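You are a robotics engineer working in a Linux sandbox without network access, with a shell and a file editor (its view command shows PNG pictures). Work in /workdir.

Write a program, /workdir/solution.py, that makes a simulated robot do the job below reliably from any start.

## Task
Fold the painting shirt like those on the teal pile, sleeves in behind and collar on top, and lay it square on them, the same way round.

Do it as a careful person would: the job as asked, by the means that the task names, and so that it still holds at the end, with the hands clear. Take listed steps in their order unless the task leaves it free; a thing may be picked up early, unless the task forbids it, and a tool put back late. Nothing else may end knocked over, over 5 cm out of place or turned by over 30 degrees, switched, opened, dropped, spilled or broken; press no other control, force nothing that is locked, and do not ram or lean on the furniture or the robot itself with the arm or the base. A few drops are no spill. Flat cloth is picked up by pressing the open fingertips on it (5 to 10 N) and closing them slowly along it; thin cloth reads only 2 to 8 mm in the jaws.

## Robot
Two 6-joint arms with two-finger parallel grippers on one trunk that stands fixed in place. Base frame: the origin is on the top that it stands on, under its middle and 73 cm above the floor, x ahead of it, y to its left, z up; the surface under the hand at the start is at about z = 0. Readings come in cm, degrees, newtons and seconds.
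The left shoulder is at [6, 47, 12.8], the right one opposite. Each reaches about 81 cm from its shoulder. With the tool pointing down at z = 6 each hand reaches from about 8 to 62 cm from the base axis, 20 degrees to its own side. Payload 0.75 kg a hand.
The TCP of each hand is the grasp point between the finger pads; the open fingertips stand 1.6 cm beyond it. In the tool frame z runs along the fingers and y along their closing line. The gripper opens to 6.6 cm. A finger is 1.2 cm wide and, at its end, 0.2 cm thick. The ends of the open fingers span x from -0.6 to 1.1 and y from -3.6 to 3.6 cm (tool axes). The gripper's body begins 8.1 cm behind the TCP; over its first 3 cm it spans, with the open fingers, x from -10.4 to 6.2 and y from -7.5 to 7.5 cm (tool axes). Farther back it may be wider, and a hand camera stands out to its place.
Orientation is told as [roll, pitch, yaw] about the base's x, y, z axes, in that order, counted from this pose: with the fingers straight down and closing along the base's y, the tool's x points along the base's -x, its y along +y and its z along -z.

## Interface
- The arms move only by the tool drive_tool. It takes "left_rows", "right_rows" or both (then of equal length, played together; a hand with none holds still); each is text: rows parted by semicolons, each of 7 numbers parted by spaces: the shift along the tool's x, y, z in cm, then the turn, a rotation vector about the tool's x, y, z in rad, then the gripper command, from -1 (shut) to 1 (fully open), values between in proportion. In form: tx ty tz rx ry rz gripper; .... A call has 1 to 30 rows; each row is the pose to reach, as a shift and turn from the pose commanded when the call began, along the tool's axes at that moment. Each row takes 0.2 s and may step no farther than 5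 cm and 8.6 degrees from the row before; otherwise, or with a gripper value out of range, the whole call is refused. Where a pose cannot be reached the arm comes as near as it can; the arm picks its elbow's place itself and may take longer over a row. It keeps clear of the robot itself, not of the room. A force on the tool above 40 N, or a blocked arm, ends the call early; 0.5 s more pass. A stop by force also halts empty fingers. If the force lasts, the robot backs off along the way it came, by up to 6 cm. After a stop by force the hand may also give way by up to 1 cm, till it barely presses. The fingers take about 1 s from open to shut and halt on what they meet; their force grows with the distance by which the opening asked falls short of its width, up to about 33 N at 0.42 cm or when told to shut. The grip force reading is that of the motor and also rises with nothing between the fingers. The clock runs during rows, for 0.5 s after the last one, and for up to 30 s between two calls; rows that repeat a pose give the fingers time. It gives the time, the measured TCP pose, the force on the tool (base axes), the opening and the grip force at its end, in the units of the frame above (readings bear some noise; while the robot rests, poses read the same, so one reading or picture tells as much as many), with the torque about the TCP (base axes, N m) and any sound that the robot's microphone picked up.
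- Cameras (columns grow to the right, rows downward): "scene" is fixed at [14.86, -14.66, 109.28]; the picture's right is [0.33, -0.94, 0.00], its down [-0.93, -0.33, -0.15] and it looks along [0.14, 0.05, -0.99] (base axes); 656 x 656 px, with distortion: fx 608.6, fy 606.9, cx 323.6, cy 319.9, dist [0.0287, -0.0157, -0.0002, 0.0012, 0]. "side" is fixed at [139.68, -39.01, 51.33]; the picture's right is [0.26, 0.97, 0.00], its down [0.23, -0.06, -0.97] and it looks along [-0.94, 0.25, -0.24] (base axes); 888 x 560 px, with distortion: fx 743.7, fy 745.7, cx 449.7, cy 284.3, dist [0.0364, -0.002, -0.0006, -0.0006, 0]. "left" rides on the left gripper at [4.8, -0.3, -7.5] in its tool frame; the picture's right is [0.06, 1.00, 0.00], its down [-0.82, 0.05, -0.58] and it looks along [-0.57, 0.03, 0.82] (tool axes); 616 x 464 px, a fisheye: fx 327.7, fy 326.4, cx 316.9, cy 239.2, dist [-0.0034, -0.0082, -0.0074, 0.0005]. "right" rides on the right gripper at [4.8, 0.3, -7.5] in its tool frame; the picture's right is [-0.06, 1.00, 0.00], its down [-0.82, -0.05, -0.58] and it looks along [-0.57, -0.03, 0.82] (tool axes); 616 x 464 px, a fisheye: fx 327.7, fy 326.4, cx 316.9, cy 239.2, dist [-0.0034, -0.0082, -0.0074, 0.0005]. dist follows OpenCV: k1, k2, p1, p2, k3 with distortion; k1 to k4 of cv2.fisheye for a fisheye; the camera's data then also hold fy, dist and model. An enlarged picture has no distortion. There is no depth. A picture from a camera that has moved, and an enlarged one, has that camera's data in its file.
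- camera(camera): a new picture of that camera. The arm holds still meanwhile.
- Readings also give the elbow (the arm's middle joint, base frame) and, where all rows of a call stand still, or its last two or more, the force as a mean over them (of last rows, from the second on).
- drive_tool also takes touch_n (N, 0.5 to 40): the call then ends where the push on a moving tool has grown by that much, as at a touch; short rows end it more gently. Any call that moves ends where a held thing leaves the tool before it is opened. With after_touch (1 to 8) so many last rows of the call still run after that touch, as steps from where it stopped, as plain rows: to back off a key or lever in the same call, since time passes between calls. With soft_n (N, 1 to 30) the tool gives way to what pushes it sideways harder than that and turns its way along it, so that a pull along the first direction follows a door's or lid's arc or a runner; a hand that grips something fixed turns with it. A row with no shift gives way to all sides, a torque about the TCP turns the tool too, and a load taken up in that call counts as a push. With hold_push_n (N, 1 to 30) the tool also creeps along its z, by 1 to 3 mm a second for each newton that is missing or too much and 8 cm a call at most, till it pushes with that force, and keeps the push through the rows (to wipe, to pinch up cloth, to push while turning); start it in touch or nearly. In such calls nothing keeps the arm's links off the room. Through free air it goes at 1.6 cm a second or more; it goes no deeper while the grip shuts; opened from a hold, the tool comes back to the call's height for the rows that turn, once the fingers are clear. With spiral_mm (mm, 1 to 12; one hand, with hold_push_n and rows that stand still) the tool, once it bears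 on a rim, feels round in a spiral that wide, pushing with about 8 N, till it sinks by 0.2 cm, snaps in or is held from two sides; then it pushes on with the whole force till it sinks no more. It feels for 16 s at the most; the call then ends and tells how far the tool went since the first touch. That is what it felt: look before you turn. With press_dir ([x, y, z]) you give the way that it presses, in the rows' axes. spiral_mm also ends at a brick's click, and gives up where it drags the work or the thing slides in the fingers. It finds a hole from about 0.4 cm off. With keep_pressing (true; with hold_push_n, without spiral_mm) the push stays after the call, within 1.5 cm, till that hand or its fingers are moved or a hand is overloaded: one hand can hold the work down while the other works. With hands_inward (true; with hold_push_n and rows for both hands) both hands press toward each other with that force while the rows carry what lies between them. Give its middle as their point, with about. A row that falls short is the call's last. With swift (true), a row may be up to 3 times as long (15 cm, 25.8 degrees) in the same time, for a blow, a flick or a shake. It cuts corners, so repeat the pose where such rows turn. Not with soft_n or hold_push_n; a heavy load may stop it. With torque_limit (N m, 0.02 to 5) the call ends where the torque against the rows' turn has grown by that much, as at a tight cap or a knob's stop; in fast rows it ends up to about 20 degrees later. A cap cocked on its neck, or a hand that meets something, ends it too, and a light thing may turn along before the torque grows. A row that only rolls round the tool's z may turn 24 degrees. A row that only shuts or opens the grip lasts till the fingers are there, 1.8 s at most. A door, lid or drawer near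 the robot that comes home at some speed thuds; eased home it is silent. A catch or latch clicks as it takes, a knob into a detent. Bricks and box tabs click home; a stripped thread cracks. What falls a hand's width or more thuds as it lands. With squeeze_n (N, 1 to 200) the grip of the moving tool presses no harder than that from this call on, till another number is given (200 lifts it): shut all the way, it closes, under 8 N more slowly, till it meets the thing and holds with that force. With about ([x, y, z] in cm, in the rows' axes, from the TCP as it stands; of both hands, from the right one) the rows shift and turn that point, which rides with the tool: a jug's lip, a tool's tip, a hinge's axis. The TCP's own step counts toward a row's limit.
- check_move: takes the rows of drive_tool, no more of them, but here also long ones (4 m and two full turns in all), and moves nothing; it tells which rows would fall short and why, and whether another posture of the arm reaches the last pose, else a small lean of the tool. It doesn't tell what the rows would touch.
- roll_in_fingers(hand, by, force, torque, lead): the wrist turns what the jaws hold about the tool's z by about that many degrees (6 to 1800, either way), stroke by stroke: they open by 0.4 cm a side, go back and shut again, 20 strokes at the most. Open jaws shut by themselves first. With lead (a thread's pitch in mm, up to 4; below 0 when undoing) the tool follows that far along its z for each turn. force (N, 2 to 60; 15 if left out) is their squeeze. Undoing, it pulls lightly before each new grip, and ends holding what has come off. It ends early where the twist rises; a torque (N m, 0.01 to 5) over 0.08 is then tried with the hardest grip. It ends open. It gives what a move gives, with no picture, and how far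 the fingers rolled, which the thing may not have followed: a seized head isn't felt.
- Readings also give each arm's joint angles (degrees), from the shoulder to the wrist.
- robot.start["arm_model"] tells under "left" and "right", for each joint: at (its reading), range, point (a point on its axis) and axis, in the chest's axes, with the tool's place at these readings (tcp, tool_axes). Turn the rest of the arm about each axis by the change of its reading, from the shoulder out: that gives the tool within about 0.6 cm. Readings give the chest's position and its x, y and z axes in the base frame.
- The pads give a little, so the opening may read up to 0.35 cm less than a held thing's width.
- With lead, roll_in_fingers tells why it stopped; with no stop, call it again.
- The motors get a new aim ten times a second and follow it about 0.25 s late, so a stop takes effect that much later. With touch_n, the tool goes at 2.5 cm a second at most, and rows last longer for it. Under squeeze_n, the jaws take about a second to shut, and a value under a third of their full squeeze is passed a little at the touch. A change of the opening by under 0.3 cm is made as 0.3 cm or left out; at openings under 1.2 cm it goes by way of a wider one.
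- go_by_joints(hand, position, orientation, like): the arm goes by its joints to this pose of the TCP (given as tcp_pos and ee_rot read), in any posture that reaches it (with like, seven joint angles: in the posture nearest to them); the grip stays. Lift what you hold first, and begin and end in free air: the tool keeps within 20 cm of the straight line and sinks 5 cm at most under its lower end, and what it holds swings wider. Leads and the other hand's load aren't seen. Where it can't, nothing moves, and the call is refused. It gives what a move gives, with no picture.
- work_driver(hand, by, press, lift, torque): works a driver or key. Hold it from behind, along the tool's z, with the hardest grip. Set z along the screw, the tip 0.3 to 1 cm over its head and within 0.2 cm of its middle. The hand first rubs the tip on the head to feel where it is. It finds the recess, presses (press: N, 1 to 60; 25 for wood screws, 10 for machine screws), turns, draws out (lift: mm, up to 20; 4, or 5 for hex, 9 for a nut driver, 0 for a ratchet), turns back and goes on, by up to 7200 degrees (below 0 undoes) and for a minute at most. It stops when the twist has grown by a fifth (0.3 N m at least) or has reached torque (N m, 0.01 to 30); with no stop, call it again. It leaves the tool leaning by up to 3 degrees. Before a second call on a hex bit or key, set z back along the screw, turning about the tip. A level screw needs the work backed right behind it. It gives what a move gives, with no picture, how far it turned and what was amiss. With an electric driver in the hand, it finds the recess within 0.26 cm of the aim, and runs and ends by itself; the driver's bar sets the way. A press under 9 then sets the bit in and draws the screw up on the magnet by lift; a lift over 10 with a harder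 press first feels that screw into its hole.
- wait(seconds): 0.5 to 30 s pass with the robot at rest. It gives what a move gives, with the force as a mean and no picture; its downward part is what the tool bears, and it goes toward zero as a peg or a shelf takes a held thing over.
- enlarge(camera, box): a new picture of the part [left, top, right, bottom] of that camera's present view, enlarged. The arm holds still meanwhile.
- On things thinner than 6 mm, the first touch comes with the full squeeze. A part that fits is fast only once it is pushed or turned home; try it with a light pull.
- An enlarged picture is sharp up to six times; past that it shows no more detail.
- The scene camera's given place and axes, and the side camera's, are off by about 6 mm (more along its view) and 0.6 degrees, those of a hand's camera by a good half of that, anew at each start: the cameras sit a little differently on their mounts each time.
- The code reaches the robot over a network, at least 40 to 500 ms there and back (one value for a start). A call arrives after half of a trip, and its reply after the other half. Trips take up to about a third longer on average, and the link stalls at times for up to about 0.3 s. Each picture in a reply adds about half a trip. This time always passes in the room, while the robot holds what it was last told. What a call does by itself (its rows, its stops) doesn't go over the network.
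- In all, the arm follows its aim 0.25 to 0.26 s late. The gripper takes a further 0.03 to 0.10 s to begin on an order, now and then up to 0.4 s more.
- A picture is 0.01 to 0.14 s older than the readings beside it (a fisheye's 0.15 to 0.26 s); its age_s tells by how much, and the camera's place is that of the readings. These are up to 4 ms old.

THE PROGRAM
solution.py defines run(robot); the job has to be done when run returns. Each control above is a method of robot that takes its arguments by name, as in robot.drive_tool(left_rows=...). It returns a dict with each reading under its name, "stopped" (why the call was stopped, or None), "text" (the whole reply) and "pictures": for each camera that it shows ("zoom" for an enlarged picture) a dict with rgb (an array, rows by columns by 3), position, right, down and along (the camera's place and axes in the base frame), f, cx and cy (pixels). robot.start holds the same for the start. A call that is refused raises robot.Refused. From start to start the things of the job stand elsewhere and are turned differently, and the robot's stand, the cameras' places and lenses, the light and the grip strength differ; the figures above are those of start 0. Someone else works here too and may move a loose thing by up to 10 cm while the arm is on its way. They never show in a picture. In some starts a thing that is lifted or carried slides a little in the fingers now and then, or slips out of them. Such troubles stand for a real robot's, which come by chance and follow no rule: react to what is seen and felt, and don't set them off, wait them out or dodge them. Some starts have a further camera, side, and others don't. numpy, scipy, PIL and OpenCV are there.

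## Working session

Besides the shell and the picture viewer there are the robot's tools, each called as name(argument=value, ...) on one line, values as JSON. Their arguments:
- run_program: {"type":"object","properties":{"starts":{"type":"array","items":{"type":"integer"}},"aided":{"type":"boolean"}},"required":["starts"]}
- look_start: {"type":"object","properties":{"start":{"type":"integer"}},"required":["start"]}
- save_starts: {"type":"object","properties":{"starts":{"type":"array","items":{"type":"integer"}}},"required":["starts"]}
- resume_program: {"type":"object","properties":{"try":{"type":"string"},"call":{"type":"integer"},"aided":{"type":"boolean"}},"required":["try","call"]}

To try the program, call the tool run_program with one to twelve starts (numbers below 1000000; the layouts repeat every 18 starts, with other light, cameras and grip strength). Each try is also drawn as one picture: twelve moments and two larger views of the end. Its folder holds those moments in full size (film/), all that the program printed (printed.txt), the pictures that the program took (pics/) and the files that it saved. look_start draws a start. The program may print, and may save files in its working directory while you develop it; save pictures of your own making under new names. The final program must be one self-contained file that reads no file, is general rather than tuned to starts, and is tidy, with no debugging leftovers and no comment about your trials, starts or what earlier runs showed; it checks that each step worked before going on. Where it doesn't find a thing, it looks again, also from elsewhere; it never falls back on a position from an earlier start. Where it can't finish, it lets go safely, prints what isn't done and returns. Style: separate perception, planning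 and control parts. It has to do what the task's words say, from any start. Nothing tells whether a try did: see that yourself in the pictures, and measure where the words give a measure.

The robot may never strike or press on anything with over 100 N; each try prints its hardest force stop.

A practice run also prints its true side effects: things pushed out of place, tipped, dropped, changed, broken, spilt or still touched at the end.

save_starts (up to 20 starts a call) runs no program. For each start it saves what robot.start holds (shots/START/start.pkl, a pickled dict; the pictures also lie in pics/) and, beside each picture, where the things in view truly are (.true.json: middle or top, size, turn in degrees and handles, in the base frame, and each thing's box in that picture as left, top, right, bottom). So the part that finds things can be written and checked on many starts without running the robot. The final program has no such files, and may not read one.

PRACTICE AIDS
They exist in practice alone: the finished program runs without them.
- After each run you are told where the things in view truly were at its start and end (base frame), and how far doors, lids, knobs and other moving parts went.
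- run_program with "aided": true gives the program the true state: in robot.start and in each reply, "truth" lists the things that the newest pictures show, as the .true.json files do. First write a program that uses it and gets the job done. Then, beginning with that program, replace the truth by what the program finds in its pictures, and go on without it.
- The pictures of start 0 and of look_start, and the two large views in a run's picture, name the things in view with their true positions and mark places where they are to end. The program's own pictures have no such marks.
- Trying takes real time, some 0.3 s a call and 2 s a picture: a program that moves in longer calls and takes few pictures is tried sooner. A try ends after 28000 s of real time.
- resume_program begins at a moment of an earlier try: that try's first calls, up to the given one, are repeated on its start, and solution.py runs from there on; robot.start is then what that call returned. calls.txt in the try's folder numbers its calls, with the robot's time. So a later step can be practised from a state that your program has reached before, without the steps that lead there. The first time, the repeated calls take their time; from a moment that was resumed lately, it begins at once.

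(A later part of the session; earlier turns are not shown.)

```bash
cd /workdir && sed -n 330,620p dev/s2_see.py; cat dev/dbg.py
```

```text
    strip = np.array([(-inward, aside) for inward in np.arange(0.9, 3.3, 0.25) for aside in np.arange(-1.0, 1.1, 0.25)])
    _, first = neckline.shoulder(side, 8.5)
    for along in np.arange(8.0, 17.1, 0.5):
        point, out = neckline.shoulder(side, along + 0.5)
        creased = np.ptp(sample(shade, Place(point, bearing(out)).points(strip))) > 0.45
        if creased or out @ first < np.cos(np.radians(24.0)):
            return along - 0.5
    return 17.0


def outer_tips(mask, way):
    """The points that stick out of the cloth as (point, way out), first those far from its middle and that way."""
    edge, middle = outline(mask, 0.5), GRID[mask].mean(axis=0)
    reach = np.linalg.norm(edge - middle, axis=1)
    peaks = np.flatnonzero(reach == ndimage.maximum_filter1d(reach, int(5.0 / CELL), mode="wrap"))
    peaks = sorted(peaks, key=lambda k: -reach[k] - (edge[k] - middle) @ way)
    return [(edge[k], unit(edge[k] - middle)) for k in peaks]


def edge_along(mask, start, way, limit=40.0):
    """How far from start the cloth ends in the given direction."""
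    steps = np.arange(0.0, limit, 0.1)
    inside = np.flatnonzero(sample(mask, start + np.outer(steps, way)) > 0.4)
    return steps[inside[-1]] if len(inside) else 0.0


def polygon_mask(points):
    cells = np.round(16 * (np.asarray(points) - CORNER) / CELL).astype(np.int32)[:, ::-1]
    return cv2.fillPoly(np.zeros(GRID.shape[:2], np.uint8), [np.ascontiguousarray(cells)], 1, shift=4) > 0


def area(mask):
    return mask.sum() * CELL ** 2


@dataclass
class Spread:
    """A shirt lying lengthwise; the place's origin is between the collar's tips and its heading toward the hem."""
    place: Place
    mask: np.ndarray

    def side(self, side, ahead):
        """How far out from the middle line the cloth reaches."""
        return edge_along(self.mask, self.place.point(ahead), direction(self.place.heading + 90.0 * side), 30.0)

    def top(self, left):
        return 12.0 - edge_along(self.mask, self.place.point(12.0, left), direction(self.place.heading + 180.0), 18.0)

    def hem(self, left):
        return 25.0 + edge_along(self.mask, self.place.point(25.0, left), direction(self.place.heading), 25.0)

    def length(self):
        return np.median([self.hem(left) for left in range(-6, 7)])

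    def cuff(self, side):
        """The sleeve's upper outer corner, in the shirt's own axes."""
        edge = self.place.local(outline(self.mask))
        return edge[np.argmax(edge @ [-0.2, side] - 100.0 * (edge[:, 0] > 24.0))]

    def tucked(self, side):
        """How much of the sleeve's length doesn't show."""
        return CUFF[1] - side * self.cuff(side)[1]


def fit_shirt(view, mask, headings, folded=()):
    """Where the shirt's outline, without the sides that are folded in, fits the mask best."""
    distance, visible = CELL * signed_distance(mask), grown(view.seen, -1.0)
    model = resampled(np.vstack([WHOLE_SHIRT, WHOLE_SHIRT[:1]]), np.arange(0.0, 172.0, 1.0))
    for side in folded:
        model = model[side * model[:, 1] < FOLD_LINE - 2.0]
    weight = np.where(np.abs(model[:, 1]) > 16.5, 0.2, np.where(model[:, 0] > 42.0, 0.4, 1.0))
    middle, own_middle = GRID[mask].mean(axis=0), np.array([21.0, -3.6 * sum(folded)])

    def misfit(guess):
        place = Place(guess[:2], guess[2])
        points = place.points(model)
        return np.append(weight * sample(distance, points) * (0.2 + 0.8 * sample(visible, points)),
                         np.maximum(np.linalg.norm(place.points(own_middle) - middle) - 5.0, 0.0) * np.ones(30))

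    fits = [optimize.least_squares(misfit, [*Place(middle, heading).points(-own_middle), heading], loss="soft_l1",
                                   f_scale=0.5, x_scale=[1.0, 1.0, 3.0], max_nfev=30,
                                   jac=lambda guess: optimize.approx_fprime(guess, misfit, 0.1))
            for heading in headings]
    best = min(fits, key=lambda fit: fit.cost).x
    return Spread(Place(best[:2], wrapped(best[2])), mask)


def find_spread(view, mask, neckline, laid):
    """The shirt, if it lies at full length; laid tells that its collar is known to be toward the robot."""
    if area(mask) > 1000.0:
        spread = fit_shirt(view, mask, (-15.0, 15.0) if laid else np.arange(0.0, 360.0, 60.0))
        if area(mask & polygon_mask(spread.place.points(WHOLE_SHIRT))) > 0.85 * area(mask):
            return spread
    if laid or neckline.misfit < 0.3:
        spread = fit_strip(Spread(neckline.place if neckline.misfit < 0.3 else
                                  Place(np.array([GRID[mask][:, 0].min(), GRID[mask][:, 1].mean()]), 0.0), mask))
        if spread.hem(0.0) > 33.0 and spread.top(0.0) < 4.0:
            return spread
    return None


def wrinkled(view, spread, first, last):
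    """The area of the body, between these distances from the collar, on which light and shade show folds."""
    body = polygon_mask(spread.place.points([(first, -12.0), (first, 12.0), (last, 12.0), (last, -12.0)]))
    ridges = ndimage.gaussian_filter(view.shade, 0.35 / CELL) - ndimage.gaussian_filter(view.shade, 1.2 / CELL)
    return area(body & grown(spread.mask, -2.5) & (np.abs(ridges) > 0.05))


def open_faults(view, spread):
    """What keeps the shirt from lying open, as shares of what can be put up with; the cuffs may be tucked under."""
    whole = polygon_mask(spread.place.points(WHOLE_SHIRT))
    ahead, out = np.moveaxis(spread.place.local(GRID), -1, 0)
    hem = max(np.median([spread.hem(left) for left in range(-12, 13, 2)]), HEM[0] - 3.5)
    missing = grown(whole, -1.0) & ~spread.mask & view.seen & (np.abs(out) < HEM[1]) & (ahead < hem - 1.0)
    return {"body": area(missing) / 12.0,
            "sleeves": max(map(spread.tucked, (1, -1))) / MOST_TUCKED,
            "collar": max(wrinkled(view, spread, 4.0, 14.0) / 22.0, spread.top(0.0) / 3.5),
            "wrinkles": wrinkled(view, spread, 14.0, 38.0) / 36.0,
            "beyond": area(spread.mask & ~grown(whole, 1.5)) / 30.0}


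def side_fold_faults(spread, side):
    rows = np.arange(5.0, 40.0, 1.0)
    edge = np.array([spread.side(side, row) for row in rows])
    slope, middle = np.polyfit(rows - 22.0, edge, 1)
    return {"off the line": abs(middle - FOLD_LINE) / 2.0, "askew": max(slope / 2.5, -slope / 4.5) * 42.0,
            "uneven": np.abs(edge - middle - slope * (rows - 22.0)).max() / 1.8}


def fit_strip(spread):
    """The shirt with its sides folded in, placed by its long edges and its collar."""
    rows = np.arange(6.0, 38.0, 1.0)
    middles = [(spread.side(1, row) - spread.side(-1, row)) / 2 for row in rows]
    slope, offset = np.polyfit(rows, middles, 1)
    strip = Spread(Place(spread.place.point(0.0, offset), spread.place.heading + np.degrees(np.arctan(slope))),
                   spread.mask)
    tips = np.mean([min(strip.top(side * out) for out in np.arange(3.0, 8.0, 0.25)) for side in (1, -1)])
    return Spread(Place(strip.place.point(tips), strip.place.heading), spread.mask)


def strip_faults(strip):
    sides = np.array([[strip.side(side, row) for row in np.arange(4.0, 40.0, 1.0)] for side in (1, -1)])
    width = np.median(sides.sum(axis=0))
    return {"width": abs(width + 0.4 - 2 * PILE_HALF[1]) / 2.2,
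            "bulge": (sides.max() - width / 2) / 1.8,
            "dent": (width / 2 - sides.min()) / 3.0,
            "length": max(strip.length() - HEM[0], min(HEM[0], NEAREST_EDGE - strip.place.origin[0]) - strip.length()) / 3.0}


@dataclass
class Box:
    """A rectangle that cloth fills, and by how much the outline departs from it."""
    place: Place
    half: np.ndarray
    sticking_out: float
    hollow: float


def fit_box(mask, guess):
    """The box, turned by about guess, that the mask fills; its rear end may be ragged."""
    edge, fits = outline(mask), []
    for heading in guess + np.arange(-20.0, 20.1, 1.0):
        local = Place(np.zeros(2), heading).local(edge)
        low, high = np.percentile(local, [[3, 12], [88, 88]], axis=0)[:, [0, 1], [0, 1]]
        beyond = np.max(np.maximum(low - local, local - high), axis=1)
        fits.append((np.mean(np.minimum(np.abs(beyond), 1.5)), heading, low, high, beyond))
    _, heading, low, high, beyond = min(fits, key=lambda fit: fit[0])
    place = Place(Place(np.zeros(2), heading).points((low + high) / 2), wrapped(heading))
    return Box(place, (high - low) / 2 + 0.1, beyond.max(), -beyond.min())


@dataclass
class Packet:
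    """The folded shirt; the place's origin is its middle and its heading points to the fold."""
    place: Place
    half: np.ndarray
    flower: Place
    faults: dict

    def moved_to(self, flower):
        """The same packet with its flower there, and turned by less than an eighth."""
        flower = Place(flower.origin, self.flower.heading + wrapped(flower.heading - self.flower.heading, 90.0))
        return Packet(self.place.moved_like(self.flower, flower), self.half, flower, self.faults)

    @property
    def margin(self):
        """How far its flower is from the fold."""
        return self.half[0] - self.place.local(self.flower.origin)[0]


def ridged(view, mask, box):
    """The area on top of a folded shirt, apart from its flower and collar, on which the shading shows ridges."""
    ahead, aside = np.moveaxis(box.place.local(GRID), -1, 0)
    ahead += box.half[0]
    plain = (grown(mask, -1.25) & ~grown(grown(view.petals != 0, 2.0), -1.25) & (ahead > 3.0)
             & (np.hypot(ahead / 8.5, aside / 6.8) > 1.0))
    fine, coarse = (ndimage.gaussian_filter(view.shade * plain, width / CELL)
                    / np.maximum(ndimage.gaussian_filter(1.0 * plain, width / CELL), 1e-3) for width in (0.3, 1.5))
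    return area(plain & (np.abs(fine - coarse) > 0.08))


def flower_on(view, mask):
    """The clearest flower on the cloth as (clearness, place), or None."""
    return next((found for found in find_flowers(view) if sample(mask, [found[1].origin])[0] > 0.5), None)


def fit_packet(view, mask):
    """The folded shirt with its faults, as shares of what can be put up with; None if its flower isn't on top."""
    found = flower_on(view, mask)
    if found is None:
        return None
    clearness, flower = found
    quarters = np.round((bearing(flower.origin - GRID[mask].mean(axis=0)) - flower.heading) / 90)
    box = fit_box(mask, flower.heading + 90.0 * quarters)
    ahead, aside = box.place.local(outline(mask)).T
    tips = np.mean([ahead[side * aside > 2.0].min(initial=0.0) for side in (1, -1)])
    half = np.array([(box.half[0] - tips) / 2, box.half[1]])
    place = Place(box.place.point(box.half[0] - half[0]), box.place.heading)
    return Packet(place, half, flower, {
        "length": abs(half[0] - PILE_HALF[0]) / 1.2, "width": abs(half[1] - PILE_HALF[1]) / 1.2,
        "sticking out": box.sticking_out / 1.5, "hollow": box.hollow / 3.5,
        "fold": abs(half[0] - place.local(flower.origin)[0] - FLOWER_MARGIN) / 2.2,
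        "off the middle": abs(place.local(flower.origin)[1]) / 2.0,
        "ridges": ridged(view, mask, box) / 32.0, "creased flower": 0.28 / clearness})


def footprint(mask, eye, top):
    """The ground that an upright thing covers, from a mask that is true to scale at its top but takes in its sides."""
    return mask & (sample(mask, eye[:2] + (GRID - eye[:2]) * (1.0 - (top - 0.5) / eye[2])) > 0.5)


def followed(packet, view, pile):
    """The packet where its flower now is: that one trails the pile's own, if it doesn't hide it."""
    flowers = [flower for _, flower in find_flowers(view) if outside(pile, PILE_HALF, flower.origin) < 25.0]
    return packet.moved_to(min(flowers, key=lambda flower: pile.local(flower.origin)[0])) if flowers else None


def flower_miss(view, expected):
    """The way from the flower that lies near the expected point to this point; none if there is no such flower."""
    misses = (expected - flower.origin for _, flower in find_flowers(view))
    return next((miss for miss in misses if np.linalg.norm(miss) < 3.5), np.zeros(2))


def stack_faults(view, mask, packet):
    """What is amiss with the pile and the packet on it, seen as one."""
    stack = fit_packet(view, mask)
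    if stack is None:
        return {"no flower on top": np.inf}
    return {"short of the fold": (stack.margin - packet.margin) / 2.2,
            **{name: stack.faults[name] / 1.4 for name in ("length", "width", "sticking out", "ridges", "creased flower")}}


@dataclass
class Sprawl:
    """What can be told of a shirt that has yet to be opened out; spread and neckline may be None."""
    mask: np.ndarray
    spread: Spread
    neckline: Neckline
    reaches: dict
    face_up: bool
    faults: dict

    @property
    def lengthwise(self):
        """Whether it lies at full length before the robot, collar first."""
        place = self.spread and self.spread.place
        return place is not None and abs(place.heading) < 25.0 and place.origin[0] < 18.0 and abs(place.origin[1]) < 14.0


def survey(view, mask, laid, collar=None):
    """What the view tells; collar is where that has just been set down, if it has."""
    neckline, flower = find_neckline(mask), flower_on(view, mask)
    if collar is not None and (neckline.misfit > 0.3 or neckline.place.differs(collar)[0] > 6.0):
        neckline = Neckline(collar, 0.0, neckline.edge)
    spread, face_up = find_spread(view, mask, neckline, laid), flower is not None and flower[0] > 0.22
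    if spread is not None:
        if neckline.misfit > 0.28 or neckline.place.differs(spread.place)[0] > 6.0:
            neckline = Neckline(spread.place, 0.0, neckline.edge)
        return Sprawl(mask, spread, neckline, {side: neckline.reach(side) for side in (1, -1)}, face_up,
                      open_faults(view, spread))
    packet = fit_packet(view, mask) if face_up and area(mask) < 500.0 else None
    if packet is not None and packet.faults["hollow"] < 1.3 and packet.faults["width"] < 2.0:
        neckline = Neckline(Place(packet.place.point(-packet.half[0]), packet.place.heading), 0.0, neckline.edge)
        return Sprawl(mask, None, neckline, {1: 8.5, -1: 8.5}, face_up, {})
    if neckline.misfit > 0.3:
        return Sprawl(mask, None, None, {}, face_up, {})
    return Sprawl(mask, None, neckline, {side: clean_shoulder(view, neckline, side) for side in (1, -1)}, face_up, {})
# ---- dev only
import time, json, traceback, pickle
_LIMIT=3300; _T0 = time.time(); _S={'n':0,'im':None,'cams':[],'truth':{}}
def LOG(*a):
    with open('log.txt','a') as f: f.write(' '.join(map(str,a))+'\n')
def F(v,n=1): return str(np.round(np.asarray(v,float),n).tolist()).replace(' ','')
def FD(d): return ' '.join('%s %.2f'%kv for kv in d.items())
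def PL(p): return 'None' if p is None else F([*p.origin,p.heading])
def after(owner,name,fn,before=None):
    g=globals(); f=g[name] if owner is None else getattr(owner,name)
    def w(*a,**k):
        if before: before(*a,**k)
        r=f(*a,**k); fn(r,*a,**k); return r
    if owner is None: g[name]=w
    else: setattr(owner,name,w)
def _drive(t,self,steps,push=None,**o):
    LOG('    drive #%d t%.1f n%d'%(_S['n'],self.reading['time'],len(next(iter(steps.values())))),o.get('hold_push_n',push or ''),*['%s tip%s err%s F%s o%.2f'%(h[0],F(self.pose(h).tip),F(self.pose(h).position-s[-1][0].position),F(self.reading[h+'_contact_force'],0),self.opening(h)) for h,s in steps.items()],self.reading['stopped'] and (self.reading['stopped']+' '.join(F(self.reading[h+'_joint angles'],0) for h in HANDS)) or '',*[l for l in self.reading['text'].splitlines() if 'out of reach' in l])
after(Arms,'drive',_drive)
after(Arms,'go_by_joints',lambda r,s,h,p: s.reading['stopped'] and LOG('  GO stopped',h,F(p.tip),s.reading['stopped']))
def _ortho(cam,z):
    px=project(cam,lifted(GRID,z)); im=cv2.remap(np.ascontiguousarray(cam['rgb'][...,::-1]),px[...,0].astype('f4'),px[...,1].astype('f4'),cv2.INTER_LINEAR); im[~in_picture(cam,px)]=0; return im
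_of=TopView.of.__func__
def _of2(cls,cam,z):
    im=_ortho(cam,z)
    if cam.get('model')=='fisheye': g=_S['im'].sum(2)==0; _S['im'][g]=im[g]
    else: _S['im']=im; _S['name']='v%03d_%s.png'%(_S['n'],_S.get('step','')); _S['marks']=[]
    _save(); return _of(cls,cam,z)
TopView.of=classmethod(_of2)
def _save():
    im=cv2.resize(_S['im'],None,fx=2,fy=2)
    for P,c in _S['marks']:
        q=((np.atleast_2d(P)-CORNER)/CELL*2+0.5)[:,::-1].round().astype(np.int32)
        cv2.polylines(im,[q],False,c,1) if len(q)>1 else cv2.circle(im,tuple(int(v) for v in q[0]),2,c,-1)
    cv2.imwrite(_S['name'],im[::-1,::-1])
def MARK(P,c=(0,0,255)):
    if _S['im'] is not None: _S['marks'].append((np.asarray(P,float),c)); _save()
def RECT(p,h,c=(0,0,255)): MARK(p.points(h*np.array([[1,1],[1,-1],[-1,-1],[-1,1],[1,1]])),c)
def TP(): return [F([*t['centre'][:2],t['yaw']-90]) for k,t in sorted(_S['truth'].items()) if 'folded' in k]
def TS():
    t=_S['truth'].get('teal painting shirt'); return '' if not t else 'true mid%s corners%s neck%s top%s open%s'%(F(t['centre']),F(t['own_corners']),F(t['neck']),t['top_z'],t['lies_open'])
after(None,'mounting_error',lambda r,c: LOG('calib 1',F(r,2)))
after(None,'matched',lambda r,c,v,z: LOG('  wrist shift',F(r['position']-c['position']),'turn %.1f'%np.degrees(np.arccos(min(1,np.dot(unit(r['along']),unit(c['along'])))))))
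after(Eyes,'stack',lambda r,*a,**k: (LOG('stack',PL(r),'true',TP()),r and RECT(r,PILE_HALF)))
after(Eyes,'shirt',lambda r,*a,**k: LOG('look #%d area %.0f'%(_S['n'],area(r[1])),TS()))
after(None,'find_neckline',lambda r,*a,**k: LOG('neck',PL(r.place),'%.2f'%r.misfit))
def _shift(r,cam,mask,around,z):
    LOG('  shift',F(r,2)); st=np.arange(7,-7,-0.07); near=np.stack(np.meshgrid(st,st,indexing='ij'),-1); px=project(cam,lifted(around+near,z))
    im=cv2.remap(np.ascontiguousarray(cam['rgb'][...,::-1]),px[...,0].astype('f4'),px[...,1].astype('f4'),cv2.INTER_LINEAR); im[~in_picture(cam,px)]//=2
    for d,c in ((0*r,(255,0,0)),(r,(0,0,255))):
        m=(sample(mask,around+near-d)>0.5).astype('u1'); im[cv2.dilate(m,np.ones((2,2),'u1'))>m]=c
    cv2.imwrite('w%03d_%s.png'%(_S['n'],_S.get('step','')),im)
after(None,'edge_shift',_shift)
after(None,'open_faults',lambda r,v,s: LOG('OPEN',FD(r)))
after(None,'fit_shirt',lambda r,v,m,h,f=(): (LOG('FIT',PL(r.place),'cuffs',F([r.cuff(1),r.cuff(-1)])),MARK(r.place.points(WHOLE_SHIRT),(0,200,255))))
def _edges(s): return ' '.join(F([s.side(d,a) for a in (5,10,16,22,28,34,40)]) for d in (1,-1))
after(None,'side_fold_faults',lambda r,s,d: LOG('SIDE',FD(r),_edges(s)))
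after(None,'strip_faults',lambda r,s: (LOG('STRIP',PL(s.place),FD(r),_edges(s)),MARK(s.place.points([(0,0),(42.9,0)]))))
after(None,'fit_packet',lambda p,v,m: p and (LOG('PACKET',PL(p.place),F(2*p.half),'flower',F(p.place.local(p.flower.origin)),FD(p.faults)),RECT(p.place,p.half,(255,0,255))))
after(Arms,'sweep',lambda *a,**k: None,lambda s,h,p: LOG('  table',h,'?',F(p[0].tip),F(p[0].lean,0)))
after(None,'pile_moved',lambda r,v,p: r and LOG('PILE MOVED?'))
after(None,'find_spread',lambda r,*a: r and LOG('SPREAD',PL(r.place)))
after(None,'shoulder_pinches',lambda r,n,re: LOG('REACHES',re[1],re[-1]))
after(Folder,'held_place',lambda r,s,g,f: LOG('HELD',PL(r),'goal',PL(g),TS()))
_print=print
def print(*a): LOG('PRINT',*a); _print(*a)
after(None,'plan_pushes',lambda r,*a,**k: LOG('pushes',r and ' | '.join('%s w%d s%d l%.0f t%.0f c%.1f ->%s'%(p.pusher()[0][0]+str(int(p.pusher()[1])),wrapped(p.way-p.slant),p.slant,p.length,p.turn,p.contact,PL(p.place())) for p in r)))
after(Arms,'take_hold',lambda g,s,h,p,**k: LOG('  pinched','%s%s want%s lean%s o%.2f'%(h[0],F(g.tip),F(p.spot),F(p.pose.lean,0),s.opening(h))))
after(None,'fit_box',lambda r,m,g: (LOG('box',PL(r.place),F(2*r.half),'out %.1f'%r.sticking_out,TP()),RECT(r.place,r.half)))
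after(Arms,'pinch',lambda *a,**k: None,lambda s,p,*a,**k: [MARK([q.spot,q.spot+q.out*q.opening],(255,0,0)) for q in p.values()])
def _step(C,n):
    def b(s,*a,**k): _S['step']=n; LOG('==',n,'#%d t%.0f real %.0f'%(_S['n'],s.arms.reading['time'],time.time()-_T0))
    after(C,n,lambda *a,**k: None,b)
for _c,_ns in ((Bench,'let_go'),(Spreader,'run seek_collar reposition lay_out turn_round'),(Folder,'fold_side fold_in_half'),(Stacker,'turn_packet dock_pile lay_on_pile')):
    for _n in _ns.split(): _step(_c,_n)
def _mv(n):
    def b(s,*a,**k): _S['step']=n if _S.get('step')!='fold_side' else 'fold_side'; LOG('--',n,'#%d t%.0f'%(_S['n'],s.reading['time']))
    after(Arms,n,lambda *a,**k: None,b)
_mv('slide'); _mv('stroke')
after(None,'half_fold_paths',lambda r,s,g,d: LOG('DRAWN %.1f len %.1f'%(d,s.length()),TS()))
after(None,'remedies',lambda r,s: LOG('remedies',r,s.reaches))
after(None,'followed',lambda r,p,v,pile: r and (LOG('ONPILE',F([*pile.local(r.place.origin),wrapped(r.place.heading-pile.heading)]),REL(),TP()),RECT(r.place,r.half,(255,0,255)),RECT(pile,PILE_HALF)))
def REL():
    t=_S['truth'].get('teal painting shirt'); p=_S['truth'].get('folded teal shirtTrue')
    if not t or not p: return ''
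    P=Place(np.array(p['centre'][:2]),p['yaw']-90); L=lambda q: F(P.local(np.array(q)[...,:2]))
    return 'REL mid%s hem%s cuffs%s neck%s top%s'%(L(t['centre']),L(t['own_corners'][:2]),L(t['own_corners'][2:]),L(t['neck']),t['top_z'])
def _above(s,name):
    s.arms.park(); h='left' if s.pile.origin[1]>8 else 'right'; s.arms.go(h,viewing_pose(h,s.pile.origin)); s.arms.set_jaws([h],6.6); c=s.eyes.picture(h); s.arms.park(); 'side' in s.eyes.robot.start['pictures'] and s.eyes.picture('side')
    _S['im']=_ortho(c,6.0); _S['name']='v%03d_%s.png'%(_S['n'],name); _S['marks']=[]; _save(); LOG(name,REL())
def _ret(s):
    if s.home is not None: _S['step']='return_pile'; LOG('== return_pile #%d real %.0f'%(_S['n'],time.time()-_T0))
    if s.on_pile: _above(s.bench,'laid')
after(Stacker,'return_pile',lambda r,s: s.on_pile and LOG('FINAL',REL(),PL(s.bench.pile),'home',PL(s.home)),_ret)
class Spy:
    def __init__(s,r): s._r=r; s.start=r.start; s.Refused=r.Refused
    def __getattr__(s,k):
        f=getattr(s._r,k)
        def g(**kw):
            if time.time()-_T0>_LIMIT: raise KeyboardInterrupt
            try: r=f(**kw)
            except s.Refused as e: LOG('REFUSED',k,kw.get('hand'),F(kw.get('position',0)),e); raise
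            _S['n']+=1
            for t in r.get('truth') or []: _S['truth'][t['name']+(str(t['centre'][2]>2) if 'folded' in t['name'] else '')]=t
            return r
        return g
_run=run
def run(robot):
    robot=Spy(robot)
    try: experiment(robot) if 'experiment' in globals() else _run(robot)
    except BaseException as e:
        LOG(traceback.format_exc()); print('EXC',repr(e)[:200])
    LOG('END #%d real %.0f'%(_S['n'],time.time()-_T0))
_FP={0: [14.86, -14.66, 109.28], 1: [-0.96, -0.22, 110.61], 2: [11.9, 16.52, 116.32], 3: [-7.65, 8.43, 136.4], 4: [-2.18, 5.75, 107.18], 5: [-3.74, 10.3, 106.59], 6: [16.48, 12.44, 114.14], 7: [8.49, 17.46, 88.36], 8: [-5.85, 14.39, 105.68], 9: [-8.29, -11.41, 103.61], 10: [-0.38, 0.68, 113.34], 11: [6.02, 8.12, 89.16], 12: [-3.02, 6.51, 105.41], 13: [-4.51, 3.42, 109.61], 14: [-7.17, 11.01, 144.82], 15: [6.53, 20.49, 88.11], 16: [-4.22, 19.62, 105.92], 17: [14.99, -0.91, 113.63], 18: [-6.52, -11.62, 109.51], 19: [5.85, 1.25, 111.35], 20: [-6.79, 11.32, 109.6], 21: [12.23, -2.82, 108.97], 22: [-3.24, 24.18, 90.94], 23: [-9.41, -8.35, 102.65], 24: [-1.09, 4.05, 108.2], 25: [10.16, -11.18, 109.63], 26: [-13.09, 15.18, 106.98], 27: [-0.36, 12.17, 104.15], 28: [11.0, 1.35, 116.41], 29: [2.25, 9.89, 87.77], 30: [-12.63, 5.23, 141.08], 31: [1.98, 4.24, 103.42], 32: [4.19, 2.8, 107.59], 33: [-10.32, -9.83, 101.18], 34: [6.39, 25.15, 106.98], 35: [-7.84, -8.87, 115.68], 36: [6.52, -0.04, 107.82], 37: [-0.8, -4.09, 104.1]}
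def START(robot):
    p=np.array(robot.start['pictures']['scene']['position'])
    k=min(_FP,key=lambda k:np.linalg.norm(p-_FP[k])); return k if np.linalg.norm(p-_FP[k])<0.02 else -1
after(None,'flower_miss',lambda r,v,e: LOG('MISS',F(r),F([c for c,_ in find_flowers(v)],2),TP(),REL()))
```

```bash
cd /workdir; cat dev/t24.py; cat dev/lays.py; cat dev/t23.py; ls
```

```text
from lib import *
import re
R={}
for d in sorted(glob.glob('/workdir/runs/062_start*')+glob.glob('/workdir/runs/058_start*')):
    L=open(d+'/log.txt').read()
    if 'FINAL' not in L: continue
    err=np.array(json.loads(re.search(r'calib 1 (\[.*\])',L)[1]))
    m=re.search(r"\nstack (\[.*?\]) true \['(.*?)', '(.*?)'\]",L); hm,ht=np.array(json.loads(m[1])),np.array(json.loads(m[3]))
    m=re.findall(r"\nbox (\[.*?\]) .*\['(.*?)', '(.*?)'\]",L)[-1]; ft=np.array(json.loads(m[2]))
    cam=adjusted(load(sorted(glob.glob(d+'/pics/*_scene.png'))[-1]),err); v=TopView.of(cam,STACK_TOP); mask=v.shirt(None)
    if len(v.cut_off(mask))>12: continue
    s=''
    for top in (6.2,4.5,3,0.5):
        b=fit_box(footprint(mask,cam['position'],top),ft[2]); e=np.r_[b.place.origin-hm[:2]-(ft[:2]-ht[:2]),b.place.heading-ft[2],2*b.half]; s+=' | '+str(e.round(1)); R.setdefault(top,[]).append(e)
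    print(d[-11:],cam['position'].round(),s)
for k,v in R.items(): print(k,np.mean(v,0).round(2),np.std(v,0).round(2))
import sys,glob,re
for run in sys.argv[1:]:
  for d in sorted(glob.glob(f'/workdir/runs/{run}_start*'),key=lambda d:int(d.split('start')[1])):
    out=[];cl=[]
    for l in open(d+'/log.txt'):
        if l.startswith('== fold_side'): out.append('F')
        if l.startswith('== seek'): out.append('D')
        if l.startswith('== repos'): out.append('M')
        if l.startswith('== turn_r'): out.append('U')
        if l.startswith('-- slide'): out.append('S')
        if l.startswith('== let_go'): out.append('X')
        if l.startswith('REACHES'): cl=l.split()[1:]
        if l.startswith('FINAL'): out.append('OK')
        if l.startswith('-- stroke'): out.append('B')
        if l.startswith('== fold_in'): out.append('H')
        if l.startswith('== turn_p'): out.append('T')
        if l.startswith('== dock'): out.append('K')
        if l.startswith('== lay_on'): out.append('P')
        if l.startswith('== return'): out.append('R')
        if l.startswith('PRINT'): out.append('<'+l.strip().split(': ',1)[-1][:60]+'>')
        if l.startswith('END'): out.append(l.strip())
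        if len(cl)==2: out.append('L(%s,%s)'%tuple(c.replace('.0','') for c in cl)); cl=[]
        if l.startswith('OPEN'): out.append('['+' '.join('%.1f'%float(v) for v in re.findall(r'-?\d+\.\d+',l))+']')
    print(d.split('/')[-1][:3],d.split('start')[1],' '.join(out))
import sys,glob,re,numpy as np,json
for run in sys.argv[1:]:
  for d in sorted(glob.glob(f'/workdir/runs/{run}_start*')):
    L=open(d+'/log.txt').read().splitlines(); out=[]; last=None; plan=None; rel={}
    for l in L:
        m=re.match(r'(laid|FINAL) REL mid(\[.*?\]).*neck(\[.*?\])',l)
        if m: rel[m[1]]=(json.loads(m[2]),json.loads(m[3]))
        if l.startswith('== return'): out.append('||')
        if l.startswith('== lay_on'): plan=None
        m=re.match(r'(stack|box) (\[.*?\]) .*\[\'(\[.*?\])\', \'(\[.*?\])\'\]',l)
        if m and (m[1]=='stack' or '||' in out):
            p=np.array(json.loads(m[2])); t=np.array(json.loads(m[4]))
            if plan:
                name,way,length,turn,goal=plan; u=np.array([np.cos(np.radians(goal[2]+way)),np.sin(np.radians(goal[2]+way))]); e=p-goal
                out.append('%s w%d l%d t%d: %.1f %.1f r%.0f'%(name,way,length,turn,e[:2]@u,e[:2]@[-u[1],u[0]],e[2]) if length<32 else '%s long'%name); plan=None
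        m=re.match(r'pushes (\w+) w(-?\d+) s-?\d+ l(\d+) t(-?\d+) c\S+ ->(\[.*?\])',l)
        if m: plan=(m[1],int(m[2]),int(m[3]),int(m[4]),np.array(json.loads(m[5])))
    print(d[-11:].replace('_start',' '),' | '.join(out), *(['  SHIFT mid %.1f neck %.1f'%(rel['FINAL'][0][1]-rel['laid'][0][1],rel['FINAL'][1][1]-rel['laid'][1][1])] if len(rel)==2 else []))
__pycache__
dev
dev_050
dev_052
dev_055
dev_057
dev_058
dev_062
pics
runs
shots
solution.py
start0
```

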